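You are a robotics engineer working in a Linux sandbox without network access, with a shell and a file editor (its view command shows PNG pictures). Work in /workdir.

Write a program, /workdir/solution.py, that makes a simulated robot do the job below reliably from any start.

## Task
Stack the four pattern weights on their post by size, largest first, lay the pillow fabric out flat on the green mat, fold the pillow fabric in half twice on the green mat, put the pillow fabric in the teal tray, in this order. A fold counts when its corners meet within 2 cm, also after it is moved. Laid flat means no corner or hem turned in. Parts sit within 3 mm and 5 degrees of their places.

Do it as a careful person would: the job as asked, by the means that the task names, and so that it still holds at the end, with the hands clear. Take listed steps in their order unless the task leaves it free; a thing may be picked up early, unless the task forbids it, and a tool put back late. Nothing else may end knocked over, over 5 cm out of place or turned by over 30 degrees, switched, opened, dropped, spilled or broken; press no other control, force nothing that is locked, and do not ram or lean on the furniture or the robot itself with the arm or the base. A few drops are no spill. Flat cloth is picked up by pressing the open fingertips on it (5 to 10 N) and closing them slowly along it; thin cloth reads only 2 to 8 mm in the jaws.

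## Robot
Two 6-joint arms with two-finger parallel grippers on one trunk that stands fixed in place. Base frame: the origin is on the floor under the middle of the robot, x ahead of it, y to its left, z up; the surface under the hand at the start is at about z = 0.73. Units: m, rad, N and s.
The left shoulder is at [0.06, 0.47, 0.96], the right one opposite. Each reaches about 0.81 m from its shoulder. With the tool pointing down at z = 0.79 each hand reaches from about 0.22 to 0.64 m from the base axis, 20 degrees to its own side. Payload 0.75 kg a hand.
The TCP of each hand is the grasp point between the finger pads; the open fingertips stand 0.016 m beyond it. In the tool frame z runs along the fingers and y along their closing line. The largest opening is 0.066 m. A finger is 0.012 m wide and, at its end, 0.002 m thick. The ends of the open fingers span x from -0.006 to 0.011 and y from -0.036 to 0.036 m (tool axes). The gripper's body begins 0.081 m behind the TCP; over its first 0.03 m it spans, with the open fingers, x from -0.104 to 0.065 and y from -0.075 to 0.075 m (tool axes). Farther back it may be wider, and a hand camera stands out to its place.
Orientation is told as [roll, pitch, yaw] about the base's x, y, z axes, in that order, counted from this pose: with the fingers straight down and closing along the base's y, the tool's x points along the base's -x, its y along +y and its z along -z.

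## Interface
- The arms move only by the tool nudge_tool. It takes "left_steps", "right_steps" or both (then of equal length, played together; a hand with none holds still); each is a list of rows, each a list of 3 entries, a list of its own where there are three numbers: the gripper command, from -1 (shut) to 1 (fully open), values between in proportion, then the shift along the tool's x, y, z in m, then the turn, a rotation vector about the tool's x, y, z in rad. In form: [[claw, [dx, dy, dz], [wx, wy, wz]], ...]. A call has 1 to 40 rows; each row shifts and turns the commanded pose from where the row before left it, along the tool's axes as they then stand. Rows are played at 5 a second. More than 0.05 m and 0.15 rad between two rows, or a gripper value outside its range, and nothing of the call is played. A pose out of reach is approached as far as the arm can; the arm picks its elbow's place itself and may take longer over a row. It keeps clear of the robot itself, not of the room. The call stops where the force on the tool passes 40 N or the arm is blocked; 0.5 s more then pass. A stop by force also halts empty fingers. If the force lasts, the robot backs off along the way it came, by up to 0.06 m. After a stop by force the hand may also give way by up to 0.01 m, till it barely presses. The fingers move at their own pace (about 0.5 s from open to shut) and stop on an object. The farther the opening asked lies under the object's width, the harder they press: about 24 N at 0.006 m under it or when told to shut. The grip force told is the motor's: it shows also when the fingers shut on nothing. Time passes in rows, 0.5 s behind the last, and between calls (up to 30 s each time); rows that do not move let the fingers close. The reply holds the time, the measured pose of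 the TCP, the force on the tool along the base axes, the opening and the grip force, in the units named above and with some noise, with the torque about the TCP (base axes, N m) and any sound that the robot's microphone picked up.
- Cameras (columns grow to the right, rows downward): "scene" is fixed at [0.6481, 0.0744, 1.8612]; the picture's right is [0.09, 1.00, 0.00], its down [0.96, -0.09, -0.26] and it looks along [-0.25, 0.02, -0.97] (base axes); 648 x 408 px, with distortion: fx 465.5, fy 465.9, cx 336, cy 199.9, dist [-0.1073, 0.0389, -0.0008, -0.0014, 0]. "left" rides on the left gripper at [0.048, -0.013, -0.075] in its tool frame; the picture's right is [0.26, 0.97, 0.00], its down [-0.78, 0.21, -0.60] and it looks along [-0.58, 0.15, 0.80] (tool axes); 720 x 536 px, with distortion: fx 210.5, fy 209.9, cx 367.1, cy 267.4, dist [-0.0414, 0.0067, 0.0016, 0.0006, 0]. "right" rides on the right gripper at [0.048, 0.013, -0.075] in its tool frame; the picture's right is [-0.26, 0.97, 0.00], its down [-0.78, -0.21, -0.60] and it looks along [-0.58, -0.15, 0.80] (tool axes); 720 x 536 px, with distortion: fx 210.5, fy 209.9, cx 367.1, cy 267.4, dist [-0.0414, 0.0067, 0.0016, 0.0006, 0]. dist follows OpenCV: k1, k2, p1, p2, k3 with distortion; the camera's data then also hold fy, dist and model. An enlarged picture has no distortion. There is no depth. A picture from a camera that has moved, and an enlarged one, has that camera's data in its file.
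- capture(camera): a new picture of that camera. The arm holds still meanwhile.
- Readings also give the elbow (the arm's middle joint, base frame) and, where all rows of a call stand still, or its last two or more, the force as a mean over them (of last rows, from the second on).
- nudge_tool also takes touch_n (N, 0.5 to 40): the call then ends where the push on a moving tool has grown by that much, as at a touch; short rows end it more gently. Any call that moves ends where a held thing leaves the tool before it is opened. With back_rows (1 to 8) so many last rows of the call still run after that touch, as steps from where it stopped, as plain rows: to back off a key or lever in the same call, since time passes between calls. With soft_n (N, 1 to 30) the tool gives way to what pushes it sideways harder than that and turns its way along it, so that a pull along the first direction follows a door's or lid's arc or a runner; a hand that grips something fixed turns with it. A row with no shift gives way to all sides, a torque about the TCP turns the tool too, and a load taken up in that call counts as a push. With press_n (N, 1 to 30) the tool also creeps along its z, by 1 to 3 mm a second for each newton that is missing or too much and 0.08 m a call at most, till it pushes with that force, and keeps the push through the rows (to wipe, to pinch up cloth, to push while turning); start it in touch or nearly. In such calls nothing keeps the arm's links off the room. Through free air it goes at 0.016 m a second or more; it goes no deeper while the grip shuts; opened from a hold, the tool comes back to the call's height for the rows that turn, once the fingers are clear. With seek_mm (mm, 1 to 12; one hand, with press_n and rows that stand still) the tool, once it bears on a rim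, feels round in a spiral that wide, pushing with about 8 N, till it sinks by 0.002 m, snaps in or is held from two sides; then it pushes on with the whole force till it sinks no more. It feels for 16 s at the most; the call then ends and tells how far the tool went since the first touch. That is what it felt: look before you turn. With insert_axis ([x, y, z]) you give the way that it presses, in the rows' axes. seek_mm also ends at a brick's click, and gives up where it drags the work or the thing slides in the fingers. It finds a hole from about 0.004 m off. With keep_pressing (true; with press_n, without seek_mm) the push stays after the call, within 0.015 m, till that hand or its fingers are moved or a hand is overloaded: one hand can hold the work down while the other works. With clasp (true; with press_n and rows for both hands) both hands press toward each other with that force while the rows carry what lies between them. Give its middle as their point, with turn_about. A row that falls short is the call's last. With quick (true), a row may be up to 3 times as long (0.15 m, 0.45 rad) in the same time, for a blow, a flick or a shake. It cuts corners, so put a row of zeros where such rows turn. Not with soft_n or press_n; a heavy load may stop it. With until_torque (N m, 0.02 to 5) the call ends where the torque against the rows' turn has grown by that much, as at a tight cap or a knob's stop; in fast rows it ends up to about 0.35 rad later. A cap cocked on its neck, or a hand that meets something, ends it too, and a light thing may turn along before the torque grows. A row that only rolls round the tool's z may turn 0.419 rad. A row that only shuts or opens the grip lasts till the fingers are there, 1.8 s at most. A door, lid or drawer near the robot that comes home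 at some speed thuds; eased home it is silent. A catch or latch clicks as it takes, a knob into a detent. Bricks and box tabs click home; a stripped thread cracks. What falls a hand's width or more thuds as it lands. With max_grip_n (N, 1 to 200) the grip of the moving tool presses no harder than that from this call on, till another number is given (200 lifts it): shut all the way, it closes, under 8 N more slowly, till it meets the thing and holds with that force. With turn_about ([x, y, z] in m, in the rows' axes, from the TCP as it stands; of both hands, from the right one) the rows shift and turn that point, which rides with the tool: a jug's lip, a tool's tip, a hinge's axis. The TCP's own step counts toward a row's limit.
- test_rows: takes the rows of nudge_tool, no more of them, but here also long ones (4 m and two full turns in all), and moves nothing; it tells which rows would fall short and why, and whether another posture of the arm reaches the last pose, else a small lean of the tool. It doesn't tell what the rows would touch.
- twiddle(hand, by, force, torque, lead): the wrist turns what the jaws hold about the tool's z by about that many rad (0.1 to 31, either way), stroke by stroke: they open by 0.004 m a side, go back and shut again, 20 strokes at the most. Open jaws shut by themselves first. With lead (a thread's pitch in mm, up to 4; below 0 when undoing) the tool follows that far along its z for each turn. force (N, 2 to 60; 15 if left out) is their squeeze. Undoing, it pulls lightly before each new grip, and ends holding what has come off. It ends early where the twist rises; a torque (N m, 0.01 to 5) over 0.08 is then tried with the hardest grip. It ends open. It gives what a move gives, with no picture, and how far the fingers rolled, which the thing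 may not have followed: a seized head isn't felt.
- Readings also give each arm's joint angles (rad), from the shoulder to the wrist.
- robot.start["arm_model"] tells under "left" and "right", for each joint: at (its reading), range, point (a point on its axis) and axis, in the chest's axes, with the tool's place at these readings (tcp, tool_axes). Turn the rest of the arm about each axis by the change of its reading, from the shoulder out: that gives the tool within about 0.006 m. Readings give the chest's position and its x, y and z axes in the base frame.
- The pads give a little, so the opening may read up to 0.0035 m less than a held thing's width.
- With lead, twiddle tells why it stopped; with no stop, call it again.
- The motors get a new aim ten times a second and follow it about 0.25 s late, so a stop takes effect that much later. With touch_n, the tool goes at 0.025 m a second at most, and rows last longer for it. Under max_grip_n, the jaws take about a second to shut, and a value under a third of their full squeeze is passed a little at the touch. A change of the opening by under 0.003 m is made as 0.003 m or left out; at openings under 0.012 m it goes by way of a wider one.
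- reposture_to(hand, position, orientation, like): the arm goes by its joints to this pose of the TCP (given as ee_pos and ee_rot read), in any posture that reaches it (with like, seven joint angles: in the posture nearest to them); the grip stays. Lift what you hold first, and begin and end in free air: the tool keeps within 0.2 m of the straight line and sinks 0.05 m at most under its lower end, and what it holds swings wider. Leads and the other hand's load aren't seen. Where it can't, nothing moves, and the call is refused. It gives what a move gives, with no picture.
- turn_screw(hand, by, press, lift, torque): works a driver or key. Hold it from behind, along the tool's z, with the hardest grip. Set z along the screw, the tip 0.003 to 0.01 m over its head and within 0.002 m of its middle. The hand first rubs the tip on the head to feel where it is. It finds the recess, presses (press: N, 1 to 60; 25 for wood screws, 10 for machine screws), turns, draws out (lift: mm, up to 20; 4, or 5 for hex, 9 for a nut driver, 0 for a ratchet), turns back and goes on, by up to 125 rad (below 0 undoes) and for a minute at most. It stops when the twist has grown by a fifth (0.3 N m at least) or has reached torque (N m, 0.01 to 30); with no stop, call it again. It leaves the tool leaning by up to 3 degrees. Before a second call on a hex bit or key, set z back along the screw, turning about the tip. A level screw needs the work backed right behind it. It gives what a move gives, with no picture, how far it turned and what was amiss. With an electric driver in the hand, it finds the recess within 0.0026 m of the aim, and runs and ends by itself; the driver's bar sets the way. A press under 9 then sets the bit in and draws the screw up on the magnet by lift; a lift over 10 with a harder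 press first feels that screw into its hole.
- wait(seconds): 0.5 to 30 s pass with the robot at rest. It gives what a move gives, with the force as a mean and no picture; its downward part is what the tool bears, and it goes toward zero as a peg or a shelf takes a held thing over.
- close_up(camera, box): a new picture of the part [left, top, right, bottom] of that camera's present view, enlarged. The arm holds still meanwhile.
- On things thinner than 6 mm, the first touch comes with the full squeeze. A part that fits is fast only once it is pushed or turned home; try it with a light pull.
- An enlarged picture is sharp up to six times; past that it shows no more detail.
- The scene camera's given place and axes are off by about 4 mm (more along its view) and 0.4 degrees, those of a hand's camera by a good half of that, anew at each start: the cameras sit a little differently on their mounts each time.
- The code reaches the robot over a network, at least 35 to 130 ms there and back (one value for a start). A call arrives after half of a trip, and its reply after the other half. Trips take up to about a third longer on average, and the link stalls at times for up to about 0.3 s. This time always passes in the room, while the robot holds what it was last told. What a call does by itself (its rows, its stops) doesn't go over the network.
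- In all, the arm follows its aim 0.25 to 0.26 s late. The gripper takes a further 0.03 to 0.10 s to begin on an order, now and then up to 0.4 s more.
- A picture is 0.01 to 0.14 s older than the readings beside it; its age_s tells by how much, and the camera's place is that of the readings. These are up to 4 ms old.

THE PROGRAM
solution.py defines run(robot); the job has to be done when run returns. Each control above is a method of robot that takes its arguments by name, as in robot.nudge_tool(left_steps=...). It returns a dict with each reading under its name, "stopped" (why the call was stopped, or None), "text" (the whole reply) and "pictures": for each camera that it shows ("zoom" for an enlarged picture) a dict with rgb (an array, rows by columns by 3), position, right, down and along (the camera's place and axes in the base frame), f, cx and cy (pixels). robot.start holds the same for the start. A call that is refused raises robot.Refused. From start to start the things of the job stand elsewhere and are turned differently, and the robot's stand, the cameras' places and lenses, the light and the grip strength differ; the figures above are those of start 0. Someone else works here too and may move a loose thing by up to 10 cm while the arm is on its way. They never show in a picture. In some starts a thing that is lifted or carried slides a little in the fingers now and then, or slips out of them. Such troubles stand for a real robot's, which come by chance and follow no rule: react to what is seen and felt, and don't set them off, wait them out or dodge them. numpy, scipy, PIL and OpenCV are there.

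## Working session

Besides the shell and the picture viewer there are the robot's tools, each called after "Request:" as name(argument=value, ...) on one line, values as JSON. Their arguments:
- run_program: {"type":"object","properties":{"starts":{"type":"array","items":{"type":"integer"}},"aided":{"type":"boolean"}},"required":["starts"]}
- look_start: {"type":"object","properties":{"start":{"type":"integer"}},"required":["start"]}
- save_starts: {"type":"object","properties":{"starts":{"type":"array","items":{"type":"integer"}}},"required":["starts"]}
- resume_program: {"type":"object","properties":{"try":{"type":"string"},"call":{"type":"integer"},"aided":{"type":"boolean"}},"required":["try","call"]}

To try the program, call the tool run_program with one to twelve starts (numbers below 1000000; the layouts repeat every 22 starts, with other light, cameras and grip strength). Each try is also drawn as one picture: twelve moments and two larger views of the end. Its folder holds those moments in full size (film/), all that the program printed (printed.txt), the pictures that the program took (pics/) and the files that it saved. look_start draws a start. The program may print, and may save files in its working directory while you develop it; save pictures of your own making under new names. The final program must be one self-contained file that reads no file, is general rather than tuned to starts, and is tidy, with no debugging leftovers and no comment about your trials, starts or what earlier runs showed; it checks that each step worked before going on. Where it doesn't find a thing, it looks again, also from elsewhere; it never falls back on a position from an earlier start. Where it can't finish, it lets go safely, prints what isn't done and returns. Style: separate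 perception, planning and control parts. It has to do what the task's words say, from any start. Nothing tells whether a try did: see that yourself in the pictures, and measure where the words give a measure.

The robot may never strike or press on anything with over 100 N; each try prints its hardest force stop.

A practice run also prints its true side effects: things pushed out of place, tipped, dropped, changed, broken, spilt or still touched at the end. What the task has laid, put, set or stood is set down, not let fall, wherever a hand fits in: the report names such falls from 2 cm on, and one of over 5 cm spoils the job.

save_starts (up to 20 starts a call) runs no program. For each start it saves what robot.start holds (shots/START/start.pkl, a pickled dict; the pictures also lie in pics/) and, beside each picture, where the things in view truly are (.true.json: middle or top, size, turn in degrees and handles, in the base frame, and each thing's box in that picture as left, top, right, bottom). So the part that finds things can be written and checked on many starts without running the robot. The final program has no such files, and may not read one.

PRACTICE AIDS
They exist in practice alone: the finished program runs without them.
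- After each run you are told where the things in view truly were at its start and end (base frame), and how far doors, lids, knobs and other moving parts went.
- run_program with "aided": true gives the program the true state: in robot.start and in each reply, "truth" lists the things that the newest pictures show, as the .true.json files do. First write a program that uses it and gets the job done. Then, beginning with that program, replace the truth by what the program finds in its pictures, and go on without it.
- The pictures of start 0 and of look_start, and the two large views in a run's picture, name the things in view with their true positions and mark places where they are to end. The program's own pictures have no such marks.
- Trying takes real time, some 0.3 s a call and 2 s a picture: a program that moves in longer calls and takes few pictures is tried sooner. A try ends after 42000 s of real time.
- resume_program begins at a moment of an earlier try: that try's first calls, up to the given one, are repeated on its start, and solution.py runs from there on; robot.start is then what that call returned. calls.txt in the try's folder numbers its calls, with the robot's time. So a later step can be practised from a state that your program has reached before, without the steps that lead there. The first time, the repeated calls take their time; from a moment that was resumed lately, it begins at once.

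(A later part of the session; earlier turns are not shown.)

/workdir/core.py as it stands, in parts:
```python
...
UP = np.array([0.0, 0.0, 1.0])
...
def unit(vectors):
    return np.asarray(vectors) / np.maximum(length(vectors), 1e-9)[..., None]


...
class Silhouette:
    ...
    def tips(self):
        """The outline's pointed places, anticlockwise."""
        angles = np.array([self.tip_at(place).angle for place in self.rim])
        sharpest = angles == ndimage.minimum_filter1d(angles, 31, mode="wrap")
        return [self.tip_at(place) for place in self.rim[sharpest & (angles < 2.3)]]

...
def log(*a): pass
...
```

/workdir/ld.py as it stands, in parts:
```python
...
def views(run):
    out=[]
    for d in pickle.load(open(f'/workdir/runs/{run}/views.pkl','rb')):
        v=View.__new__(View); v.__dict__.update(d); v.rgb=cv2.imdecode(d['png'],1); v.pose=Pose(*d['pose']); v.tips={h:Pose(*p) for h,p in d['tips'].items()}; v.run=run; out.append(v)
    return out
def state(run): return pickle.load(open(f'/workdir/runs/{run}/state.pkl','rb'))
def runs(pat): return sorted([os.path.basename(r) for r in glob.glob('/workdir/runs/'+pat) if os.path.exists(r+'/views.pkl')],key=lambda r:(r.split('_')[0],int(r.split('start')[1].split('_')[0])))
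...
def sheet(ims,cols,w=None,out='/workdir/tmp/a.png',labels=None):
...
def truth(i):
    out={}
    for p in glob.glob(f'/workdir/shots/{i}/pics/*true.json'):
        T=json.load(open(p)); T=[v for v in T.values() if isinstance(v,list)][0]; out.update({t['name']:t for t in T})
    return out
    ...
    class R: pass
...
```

```bash
cd /workdir; sed -n '/NOTE beyond/,/SCOOP/p' runs/155_start181/log.txt | grep NOTE | cut -c1-140 | head -20;  sed -n '/NOTE beyond/,/SCOOP/p' runs/155_start180/log.txt | grep NOTE | cut -c1-140 | head; python3 - <<'E'
from ld import *
ims=[];lab=[]
for r,ns in (('155_start181',(323,324,353,354)),('155_start180',(271,272,286,287)),('155_start178',(207,208)),('155_start186',(262,263))):
    for v in views(r):
        if v.n in ns and v.hand: ims.append(v.rgb); lab.append(f'{r[-3:]}:{v.n}')
sheet(ims,4,480,labels=lab)
E
```

```text
[309 443s 1005r] NOTE beyond [[-2,3],[-1,1],[-1,1]] [[8,14],[8,5],[-2,1],[0,23]]
[320 458s 1035r] NOTE FOLD[22,[1,5,16],[-4,4,1],[-8,-7,1],[12,-3,11]]
[320 458s 1035r] NOTE size [18,9] 1.072
[324 464s 1039r] NOTE ruck [0.86, 5.0, 9.0, 0.0]
[324 464s 1039r] NOTE fit 0.91 [ 5.8  0.5 -0.5 -0. ]
[324 464s 1039r] NOTE gap 14 [7,11,6] true 23 [[11,9,16],[11,4,1],[0,-2,1],[2,19,11]]
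[336 478s 1062r] NOTE FOLD[20,[3,0,15],[-5,6,1],[-8,-5,1],[10,-1,11]]
[336 478s 1062r] NOTE size [16,9] 1.063
[340 485s 1066r] NOTE ruck [0.85, 0.0, 10.0, 0.0]
[340 485s 1066r] NOTE fit 0.93 [11.3 -0.1 -0.3  0.3]
[340 485s 1066r] NOTE gap 16 [-1,13,9] true 21 [[3,11,15],[10,4,1],[0,-1,1],[1,18,11]]
[350 497s 1092r] NOTE FOLD[24,[3,4,19],[-6,3,1],[-9,-8,1],[11,1,10]]
[350 497s 1092r] NOTE size [17,9] 1.067
[354 504s 1095r] NOTE ruck [0.85, 0.0, 9.0, 0.0]
[354 504s 1095r] NOTE fit 0.91 [ 8.2  0.1 -0.  -0.2]
[354 504s 1095r] NOTE gap 14 [-1,12,5] true 25 [[10,12,19],[10,3,1],[0,-2,1],[6,19,10]]
[358 507s 1100r] NOTE P w=0.03 lat=0.035 tilt=0 push=10.0
[373 525s 1147r] NOTE SCOOP 0.03 0.035 0 10.0 0.0016 [[-4,17],[0,9],[-11,-4]] [[0,-1],[1,-2],[1,-1]] [[1,0],[2,-2],[0,0]] 26
[257 402s 948r] NOTE beyond [[-5,14],[-1,3],[1,2]] [[-2,2],[-6,12],[5,4],[9,0]]
[268 418s 978r] NOTE FOLD[18,[2,-4,1],[-6,-8,1],[0,4,5],[4,8,1]]
[268 418s 978r] NOTE size [10,5] 1.056
[272 425s 983r] NOTE ruck [0.77, 2.0, 2.0, 0.0]
[272 425s 983r] NOTE fit 0.92 [ 4.7  0.1 -0.2  0.1]
[272 425s 983r] NOTE gap 17 [11,-11,6] true 19 [[3,-9,1],[0,0,1],[11,-7,5],[14,-12,1]]
[283 440s 1013r] NOTE FOLD[21,[4,-2,1],[-6,-8,1],[-2,0,6],[5,10,1]]
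[283 440s 1013r] NOTE size [9,10] 1.058
[287 447s 1017r] NOTE ruck [0.74, -9.0, 11.0, 0.05]
[287 447s 1018r] NOTE fit 0.62 [ 5.3 -0.  -0.  -1. ]
```

View /workdir/tmp/a.png

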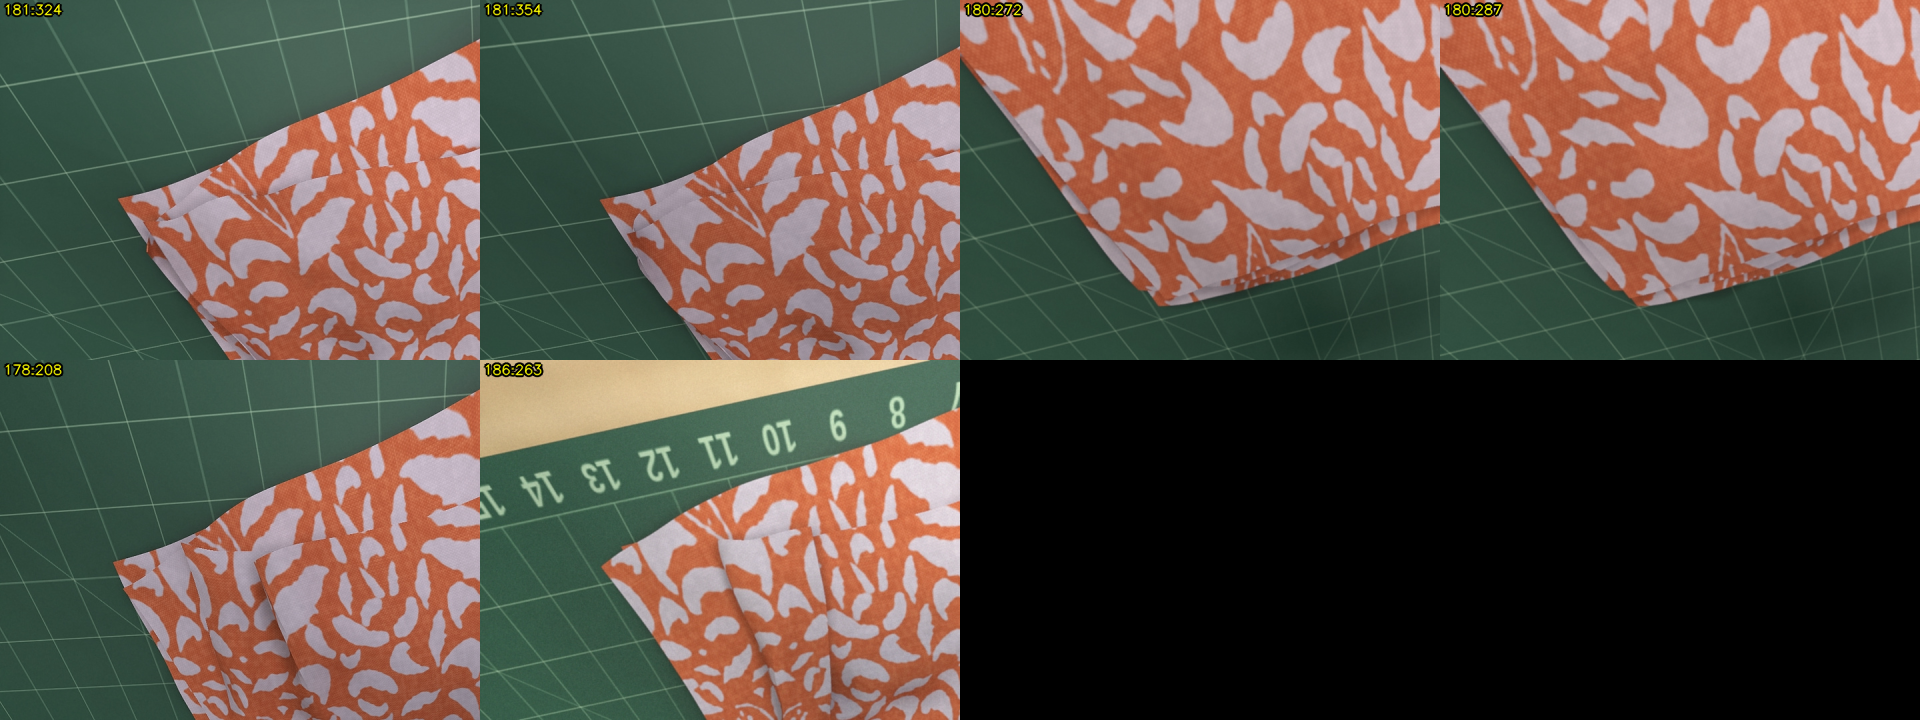

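```bash
cd /workdir; cat > tmp/rel.py <<'E'
import sys,re; sys.path.insert(0,'/workdir')
from ld import *
ss=lambda v:'['+','.join(f'{x:3.0f}' for x in v)+']'
ims=[];lab=[]
for r in sum((runs(p+'_*') for p in sys.argv[1].split(',')),[]):
    L=open(f'runs/{r}/log.txt').read().splitlines()
    if not any('NOTE end' in l for l in L): continue
    V=views(r); off=state(r)['keep']['off']; num=lambda l:int(l[1:].split()[0])
    C=lambda v:1000*(np.array(v.truth['pillow fabric']['own_corners'])+off)
    for l in L:
        if 'NOTE near' not in l: continue
        n=num(l); e=next((num(x) for x in L if 'NOTE end' in x and n<num(x)<n+60),None)
        if e is None: continue
        C0=C([v for v in V if v.n<=n][-1]); k=np.argsort(C0[:,0]); mv=sorted(k[:2],key=lambda i:C0[i,0]); c0,c3=mv; c1,c2=sorted(k[2:],key=lambda i:abs(i-c0)==2)
        sh=[v for v in V if e<v.n<e+8 and v.hand][:3]
        if len(sh)<3: continue
        h=sh[0].hand; a=unit(np.r_[(C0[c2]-C0[c3])[:2],0]); R=np.array([a,UP]); b=next((num(x) for x in L if 'NOTE beyond' in x and e<num(x)<e+40),None)
        after=[v for v in V if b and v.n==b]
        print(r[:3],r.split('start')[1],n,h[0],*[f"| h{ss(R@(1000*v.tips[h].point-C(v)[c2]))} 3{ss(R@(C(v)[c3]-C(v)[c2]))} 0{ss(R@(C(v)[c0]-C(v)[c2]))}"[(0 if i==0 else 12):] for i,v in enumerate(sh+after)],sep=' |')
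        if len(sys.argv)>2 and f"{r.split('start')[1]}:{n}" in sys.argv[2:]: ims+=[v.rgb[100:460,100:640] for v in sh]; lab+=[f"{r.split('start')[1]}:{v.n}" for v in sh]
if ims: sheet(ims,3,540,labels=lab)
E
python3 tmp/rel.py 150,152,154,155 168:232 186:222 178:167 188:194 | cut -c1-160
```

```text
150 |46 |151 |r || h[-65, 19] 3[-58, 47] 0[-66, 17] | 3[-51, 54] 0[-87, 17] | 3[  1,  1] 0[-46, 19] |] 3[  1,  1] 0[-32, 12]
150 |47 |178 |r || h[-62, 13] 3[-55, 42] 0[-63, 12] | 3[-45, 48] 0[-67, 39] | 3[ -7,  0] 0[-30, 12] |] 3[ -7,  0] 0[-27,  4]
150 |49 |204 |r || h[-61, 19] 3[-53, 48] 0[-60, 18] | 3[-53, 56] 0[-66, 34] | 3[ -7, 12] 0[-26, 13] |] 3[ -6, 12] 0[-27, 13]
150 |50 |174 |r || h[-61, 15] 3[-53, 39] 0[-63, 13] | 3[-53, 41] 0[-76, 27] | 3[-20,  4] 0[-42, 16] |] 3[-21,  3] 0[-26, 11]
150 |51 |137 |r || h[-59, 20] 3[-48, 48] 0[-60, 19] | 3[-52, 46] 0[-68, 28] | 3[-11,  1] 0[-31, 19] |] 3[-11,  1] 0[-21, 13]
150 |52 |226 |r || h[-69, 20] 3[-67, 29] 0[-70, 18] | 3[-90, 26] 0[-92, 19] | 3[ -2, 13] 0[-30, 20] |] 3[ -1, 12] 0[-23, 10]
150 |55 |155 |r || h[-57, 20] 3[-55, 28] 0[-58, 17] | 3[-19, 14] 0[-31, 44] | 3[-19, 14] 0[-16, 24] |] 3[-18, 14] 0[-15, 21]
150 |56 |198 |r || h[-55, 18] 3[-45, 47] 0[-54, 25] | 3[-77, 41] 0[-87, 22] | 3[ -5,  0] 0[-18, 22] |] 3[ -4,  1] 0[-11, 10]
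152 |69 |388 |r || h[-58, 19] 3[-59, 39] 0[-54, 37] | 3[-88, 14] 0[-96,  8] | 3[ -4, 10] 0[-20, 18] |] 3[ -5, 12] 0[-15,  5]
152 |70 |349 |l || h[-57, 16] 3[-54, 34] 0[-63, 14] | 3[-95, 21] 0[-84,  2] | 3[-94, 20] 0[-83,  3] |] 3[-95, 20] 0[-84,  3]
152 |75 |242 |r || h[-59, 21] 3[-50, 50] 0[-61, 20] | 3[-55, 60] 0[-76, 36] | 3[  6,  3] 0[-16, 17] |] 3[  5,  3] 0[-12, 10]
152 |77 |253 |r || h[-53, 19] 3[-45, 43] 0[-56, 16] | 3[-54, 37] 0[-53, 50] | 3[-18,  2] 0[-16, 19] |] 3[-18,  2] 0[ -8, 13]
152 |78 |286 |r || h[-56, 19] 3[-55, 26] 0[-69, 12] | 3[-62, 37] 0[-83,  9] | 3[-17, 10] 0[ -7, 12] |] 3[-11,  9] 0[ -4,  9]
152 |79 |242 |r || h[-58, 20] 3[-50, 47] 0[-60, 19] | 3[-78, 38] 0[-84, 15] | 3[  1,  2] 0[-27, 24] |] 3[  1,  3] 0[-18, 15]
152 |80 |418 |l || h[-58, 19] 3[-46, 56] 0[-59, 19] | 3[-45, 51] 0[-82, 33] | 3[ -7,  0] 0[-32, 27] |] 3[ -7,  0] 0[-20, 12]
154 |91 |249 |r || h[-62, 19] 3[-55, 46] 0[-63, 19] | 3[-98, 36] 0[-82, 18] | 3[  6,  0] 0[-30, 17] |] 3[  6,  0] 0[-25, 13]
154 |92 |244 |r || h[-61, 20] 3[-60, 23] 0[-57, 33] | 3[-76, 19] 0[-83, 27] | 3[-21, 15] 0[-34, 12] |] 3[-15, 11] 0[-33, 11]
154 |92 |541 |r || h[-60, 19] 3[-53, 41] 0[-61, 15] | 3[-52, 47] 0[-69, 31] | 3[-13,  8] 0[-28, 21] |] 3[-13,  7] 0[-19, 13]
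154 |92 |926 |l || h[-59, 18] 3[-51, 41] 0[-59, 15] | 3[-49, 41] 0[-70, 41] | 3[ -7,  3] 0[-24, 20] |] 3[ -7,  1] 0[-19, 13]
154 |93 |389 |l || h[-68, 21] 3[-57, 46] 0[-68, 19] | 3[-52, 55] 0[-78, 35] | 3[ -2,  1] 0[-25, 17] |] 3[ -1,  1] 0[-20, 11]
154 |93 |1249 |l || h[-59, 15] 3[-49, 42] 0[-61, 13] | 3[-46, 41] 0[-69, 36] | 3[-22,  0] 0[-47, 29] |] 3[-13, -2] 0[-13,  3]
154 |94 |263 |r || h[-59, 12] 3[-50, 41] 0[-61, 11] | 3[-49, 53] 0[-66, 27] | 3[  6, -1] 0[-17, 14] |] 3[  7, -1] 0[-12, 10]
154 |95 |261 |r || h[-54, 19] 3[-51, 31] 0[-152, 29] | 3[-85, 15] 0[-157, 14] | 3[-10, 11] 0[-157, 16] |] 3[ -3,  5] 0[-155, 17]
154 |96 |307 |r || h[-55, 20] 3[-58, 26] 0[-58, 20] | 3[-74, 42] 0[-75, 33] | 3[-17,  9] 0[-29, 12] |] 3[-13,  5] 0[-22,  7]
154 |96 |982 |l || h[-60, 19] 3[-48, 49] 0[-59, 26] | 3[-47, 53] 0[-79, 35] | 3[-11,  2] 0[-31, 15] |] 3[-10,  2] 0[-25, 12]
154 |98 |886 |l || h[-67, -1] 3[-53, 32] 0[-65, -1] | 3[-76, 39] 0[-91,  6] | 3[-78, 35] 0[-95,  5] |] 3[-77, 40] 0[-94, 11]
154 |99 |266 |r || h[-59, 19] 3[-55, 30] 0[-58, 22] | 3[-85, 18] 0[-84, 11] | 3[ -7,  9] 0[-28, 14] |] 3[ -5,  1] 0[-17,  5]
154 |168 |232 |r || h[-56, 20] 3[-49, 49] 0[-58, 18] | 3[-103, 39] 0[-107, 41] | 3[-117,  9] 0[-122,  3] |] 3[-117,  9] 0[-121,  4]
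154 |168 |497 |l || h[-63, 21] 3[-59, 35] 0[-63, 26] | 3[-76, 42] 0[-77, 27] | 3[ -5, 11] 0[-26,  9] |] 3[  1,  2] 0[-23,  7]
154 |171 |1173 |r || h[-60, 18] 3[-50, 47] 0[-57, 33] | 3[-48, 49] 0[-66, 46] | 3[-17,  4] 0[-26, 17] |] 3[-17,  1] 0[-24,  9]
154 |174 |233 |r || h[-59, 22] 3[-49, 51] 0[-62, 19] | 3[-46, 63] 0[-78, 20] | 3[  3,  2] 0[-32, 21] |] 3[  4,  2] 0[-19, 15]
154 |174 |528 |r || h[-54,  7] 3[-48, 32] 0[-56,  5] | 3[-57, 37] 0[-79, 11] | 3[-15,  7] 0[-48,  9] |] 3[-13,  7] 0[-37, 12]
155 |178 |167 |r || h[-61, 20] 3[-54, 50] 0[-63, 17] | 3[-53, 63] 0[-64, 25] | 3[  2,  1] 0[-54,  7] |] 3[  2,  1] 0[-53,  8]
155 |180 |218 |l || h[-60, 18] 3[-49, 43] 0[-54, 38] | 3[-46, 52] 0[-55, 55] | 3[  1,  0] 0[ -8,  5] |] 3[  3,  0] 0[ -7,  4]
155 |181 |282 |r || h[-58, 20] 3[-53, 44] 0[-58, 18] | 3[-30, 51] 0[-52, 38] | 3[ -0, 10] 0[-15, 17] |] 3[ -1, 10] 0[ -9, 14]
155 |186 |222 |r || h[-57, 20] 3[-46, 47] 0[-54, 30] | 3[-80, 11] 0[-87, 10] | 3[-81, 17] 0[-88,  8] |] 3[-80, 17] 0[-87,  7]
155 |188 |194 |r || h[-56, 20] 3[-47, 46] 0[-57, 17] | 3[-43, 49] 0[-68, 30] | 3[ -1,  1] 0[-18, 19] |] 3[ -1,  1] 0[-12, 13]
155 |189 |148 |r || h[-58, 17] 3[-50, 44] 0[-59, 15] | 3[-57, 48] 0[-78, 19] | 3[ -8,  2] 0[-21, 13] |] 3[ -8,  2] 0[-19,  8]
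155 |190 |182 |r || h[-56, 18] 3[-44, 44] 0[-57, 16] | 3[-42, 45] 0[-68, 28] | 3[ -8,  3] 0[-39, 25] |] 3[ -7,  3] 0[-14, 10]
```

View /workdir/tmp/a.png

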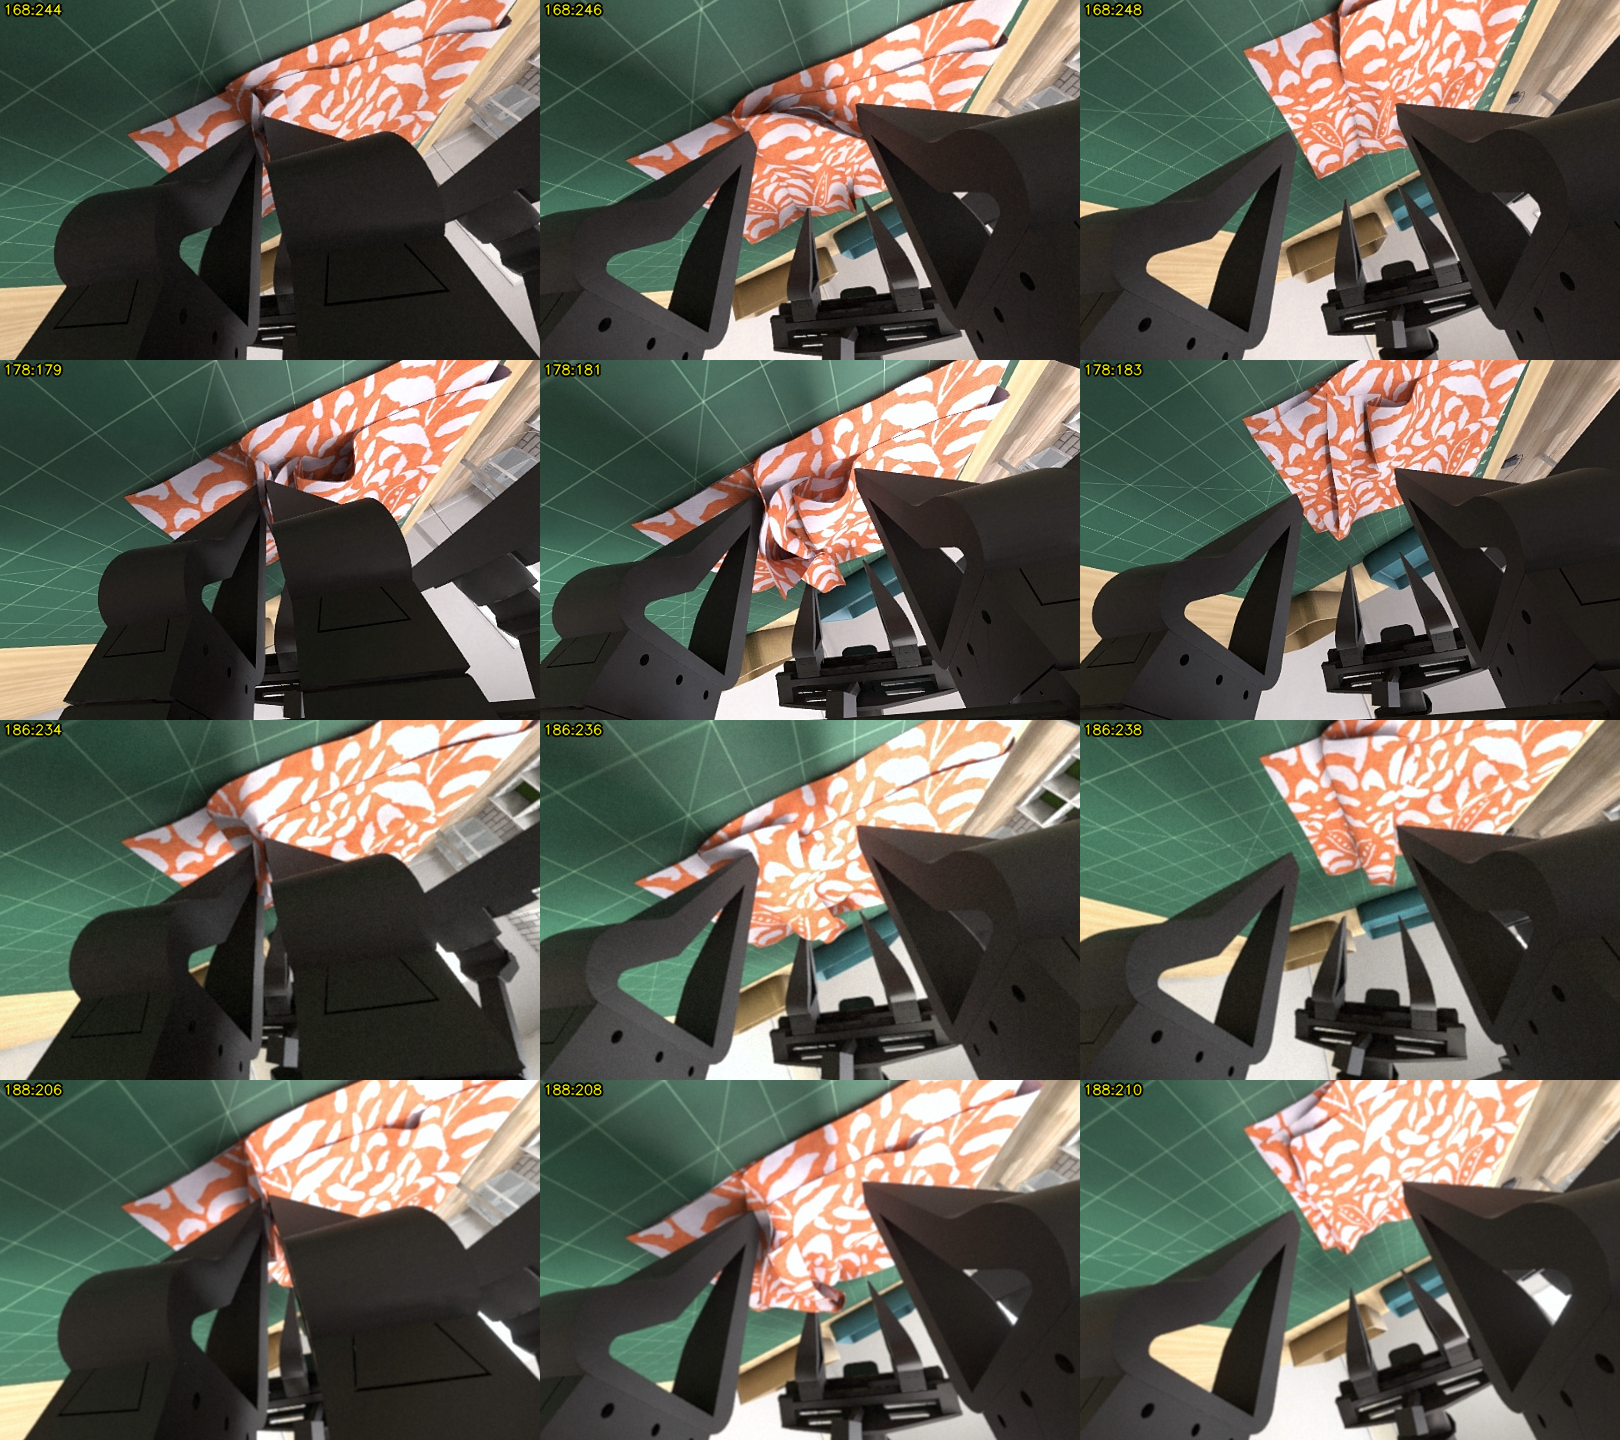

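```bash
cd /workdir; cat > tmp/k3.py <<'E'
import sys,re; sys.path.insert(0,'/workdir')
from ld import *
ss=lambda v:'['+','.join(f'{x:3.0f}' for x in np.ravel(v))+']'
ims=[];lab=[]
for r in sum((runs(p+'_*') for p in sys.argv[1].split(',')),[]):
    L=open(f'runs/{r}/log.txt').read().splitlines(); num=lambda l:int(l[1:].split()[0])
    F=[num(l) for l in L if l.endswith('HANG')]
    if not F: continue
    V=views(r); T=lambda n:1000*np.array([v for v in V if v.n<=n][-1].truth['pillow fabric']['own_corners']); off=1000*state(r)['keep']['off']
    for k,n in enumerate(F):
        f=max(num(l) for l in L if 'NOTE FLAT' in l and num(l)<n); e=next((num(l) for l in L if 'NOTE FOLD' in l and n<num(l)<n+50),None)
        if e is None: continue
        A,H,B=T(f),T(n)+off,T(e); o=np.argsort(A[:,0]); near=sorted(o[:2],key=lambda i:A[i,1]); far=sorted(o[2:],key=lambda i:A[i,1]); out=[]
        v=[v for v in V if v.n<=n][-1]
        for s,h,i,j in zip((1,-1),('right','left'),near,far):
            t=1000*v.tips[h].point; out.append(f'n{i}{ss((H[i]-t)*[1,s,1])} f{j}{ss((H[j]-t)*[1,s,1])} end{ss((B[i]-B[j])[:2]*[1,s])}')
            if f"{r.split('start')[1]}:{k}:{h[0]}" in sys.argv: w=[w for w in V if w.n<=n and w.hand==h][-1]; ims.append(w.rgb); lab.append(f'{r[-3:]}:{k}{h[0]}')
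        print(r[:3],r.split('start')[1],k,*out,sep=' ')
if ims: sheet(ims,3,640,labels=lab)
E
python3 tmp/k3.py 154,155 92:0:l 92:1:l 174:1:l 171:0:l 98:2:r 176:0:l
```

```text
154 91 0 n0[  1,-41,-141] f3[  6,-29,-135] end[ -3,-10] n1[  1,-11,-140] f2[  8,-29,-137] end[ -4, 10]
154 92 0 n0[  7,-41,-136] f3[ 13,-31,-136] end[ -5, -9] n1[  4,-20,-142] f2[  2,-34,-136] end[ -1, 11]
154 92 1 n2[  8,-26,-137] f1[ 11,-15,-137] end[ -4, -8] n3[ -3,-29,-144] f0[ -4,-38,-137] end[-12, 29]
154 92 2 n3[ -2,-31,-138] f0[ 16,-42,-135] end[  3,  9] n2[ -2,-35,-136] f1[  7,-23,-129] end[ -1,-12]
154 93 0 n3[  2,-31,-142] f0[ 34,-42,-134] end[ -4,  8] n2[ -6,-27,-138] f1[ 27,-24,-130] end[  0,-13]
154 93 1 n3[ 10,-28,-140] f0[ 30,-37,-131] end[  0,  8] n2[ -5,-28,-139] f1[ 30,-14,-131] end[ -6,-14]
154 94 0 n0[ -9,-40,-140] f3[ 25,-32,-135] end[ -3,-10] n1[  8,-15,-137] f2[  9,-34,-138] end[ -2, 14]
154 95 0 n0[  3,-43,-141] f3[ 34,-31,-134] end[  0, -9] n1[  4,-16,-139] f2[ 11,-32,-138] end[ -9, 10]
154 96 0 n0[ -1,-36,-139] f3[  4,-25,-140] end[ -5, -6] n1[ -5,-23,-114] f2[  6,-36,-122] end[-14,  9]
154 96 1 n1[ -4,-12,-138] f2[ 14,-28,-134] end[ -1,  7] n0[ 10,-43,-136] f3[ 37,-17,-128] end[ -2,-23]
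154 98 0 n0[ -3,-41,-142] f3[  8,-33,-138] end[ -3,-11] n1[  2,-12,-142] f2[ 22,-29,-137] end[ -4, 11]
154 98 1 n0[ -7,-36,-138] f3[  6,-27,-137] end[ -5,-11] n1[ 11,-14,-139] f2[  5,-26,-138] end[ -2,  9]
154 98 2 n3[ -5,-29,-143] f0[ 43,-40,-128] end[-23, 28] n2[ -5,-22,-140] f1[ 28, -7,-131] end[ -3,-12]
154 99 0 n0[  9,-32,-140] f3[ 18,-24,-140] end[ -4, -8] n1[ -2,-20,-140] f2[ 23,-36,-135] end[ -5, 11]
154 168 0 n0[ 10,-43,-138] f3[ 14,-30,-136] end[ -3,-11] n1[  4,-19,-139] f2[ 22,-36,-136] end[ -3, 12]
154 168 1 n1[ -4,-19,-139] f2[ 16,-29,-134] end[ -3,  5] n0[ -6,-31,-139] f3[ 19,-32,-137] end[ -5, -4]
154 171 0 n2[ -6,-30,-138] f1[ 27,-10,-126] end[  2,-19] n3[-16,-26,-139] f0[ 14,-38,-134] end[-29, 43]
154 174 0 n0[ -3,-41,-136] f3[  2,-32,-135] end[ -4,-10] n1[  1,-18,-141] f2[ 32,-36,-134] end[ -2, 10]
154 174 1 n2[-22,-35,-133] f1[  7,-16,-135] end[ -8,-15] n3[  9,-27,-142] f0[ 25,-42,-136] end[-22, 28]
155 176 0 n0[  2,-39,-141] f3[ 20,-22,-140] end[ -4,-16] n1[ -6,-17,-138] f2[  9,-38,-122] end[ 14, 18]
155 178 0 n0[ -1,-38,-142] f3[ 10,-27,-134] end[ -3,-12] n1[  6,-16,-139] f2[  8,-33,-135] end[ -2, 11]
155 180 0 n3[ -5,-26,-140] f0[ 26,-42,-130] end[  1, 10] n2[ 11,-26,-138] f1[ 20,-15,-136] end[ -2,-11]
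155 181 0 n0[  6,-40,-140] f3[ 12,-24,-133] end[ -2,-12] n1[  5,-22,-139] f2[ 14,-36,-134] end[ -3, 11]
155 186 0 n0[  1,-43,-139] f3[ 18,-31,-129] end[-14,-16] n1[  3, -7,-140] f2[ -2,-29,-135] end[ -3, 14]
155 188 0 n0[  7,-33,-142] f3[ 29,-29,-136] end[ -3, -8] n1[ -4,-18,-140] f2[-11,-30,-133] end[ -2, 10]
155 189 0 n0[  1,-42,-138] f3[  4,-31,-136] end[ -4,-10] n1[  4,-19,-142] f2[ 10,-34,-138] end[ -2,  9]
155 190 0 n0[ -2,-36,-141] f3[ 19,-27,-138] end[ -4,-11] n1[  1,-12,-140] f2[ 11,-28,-136] end[ -4,  6]
```

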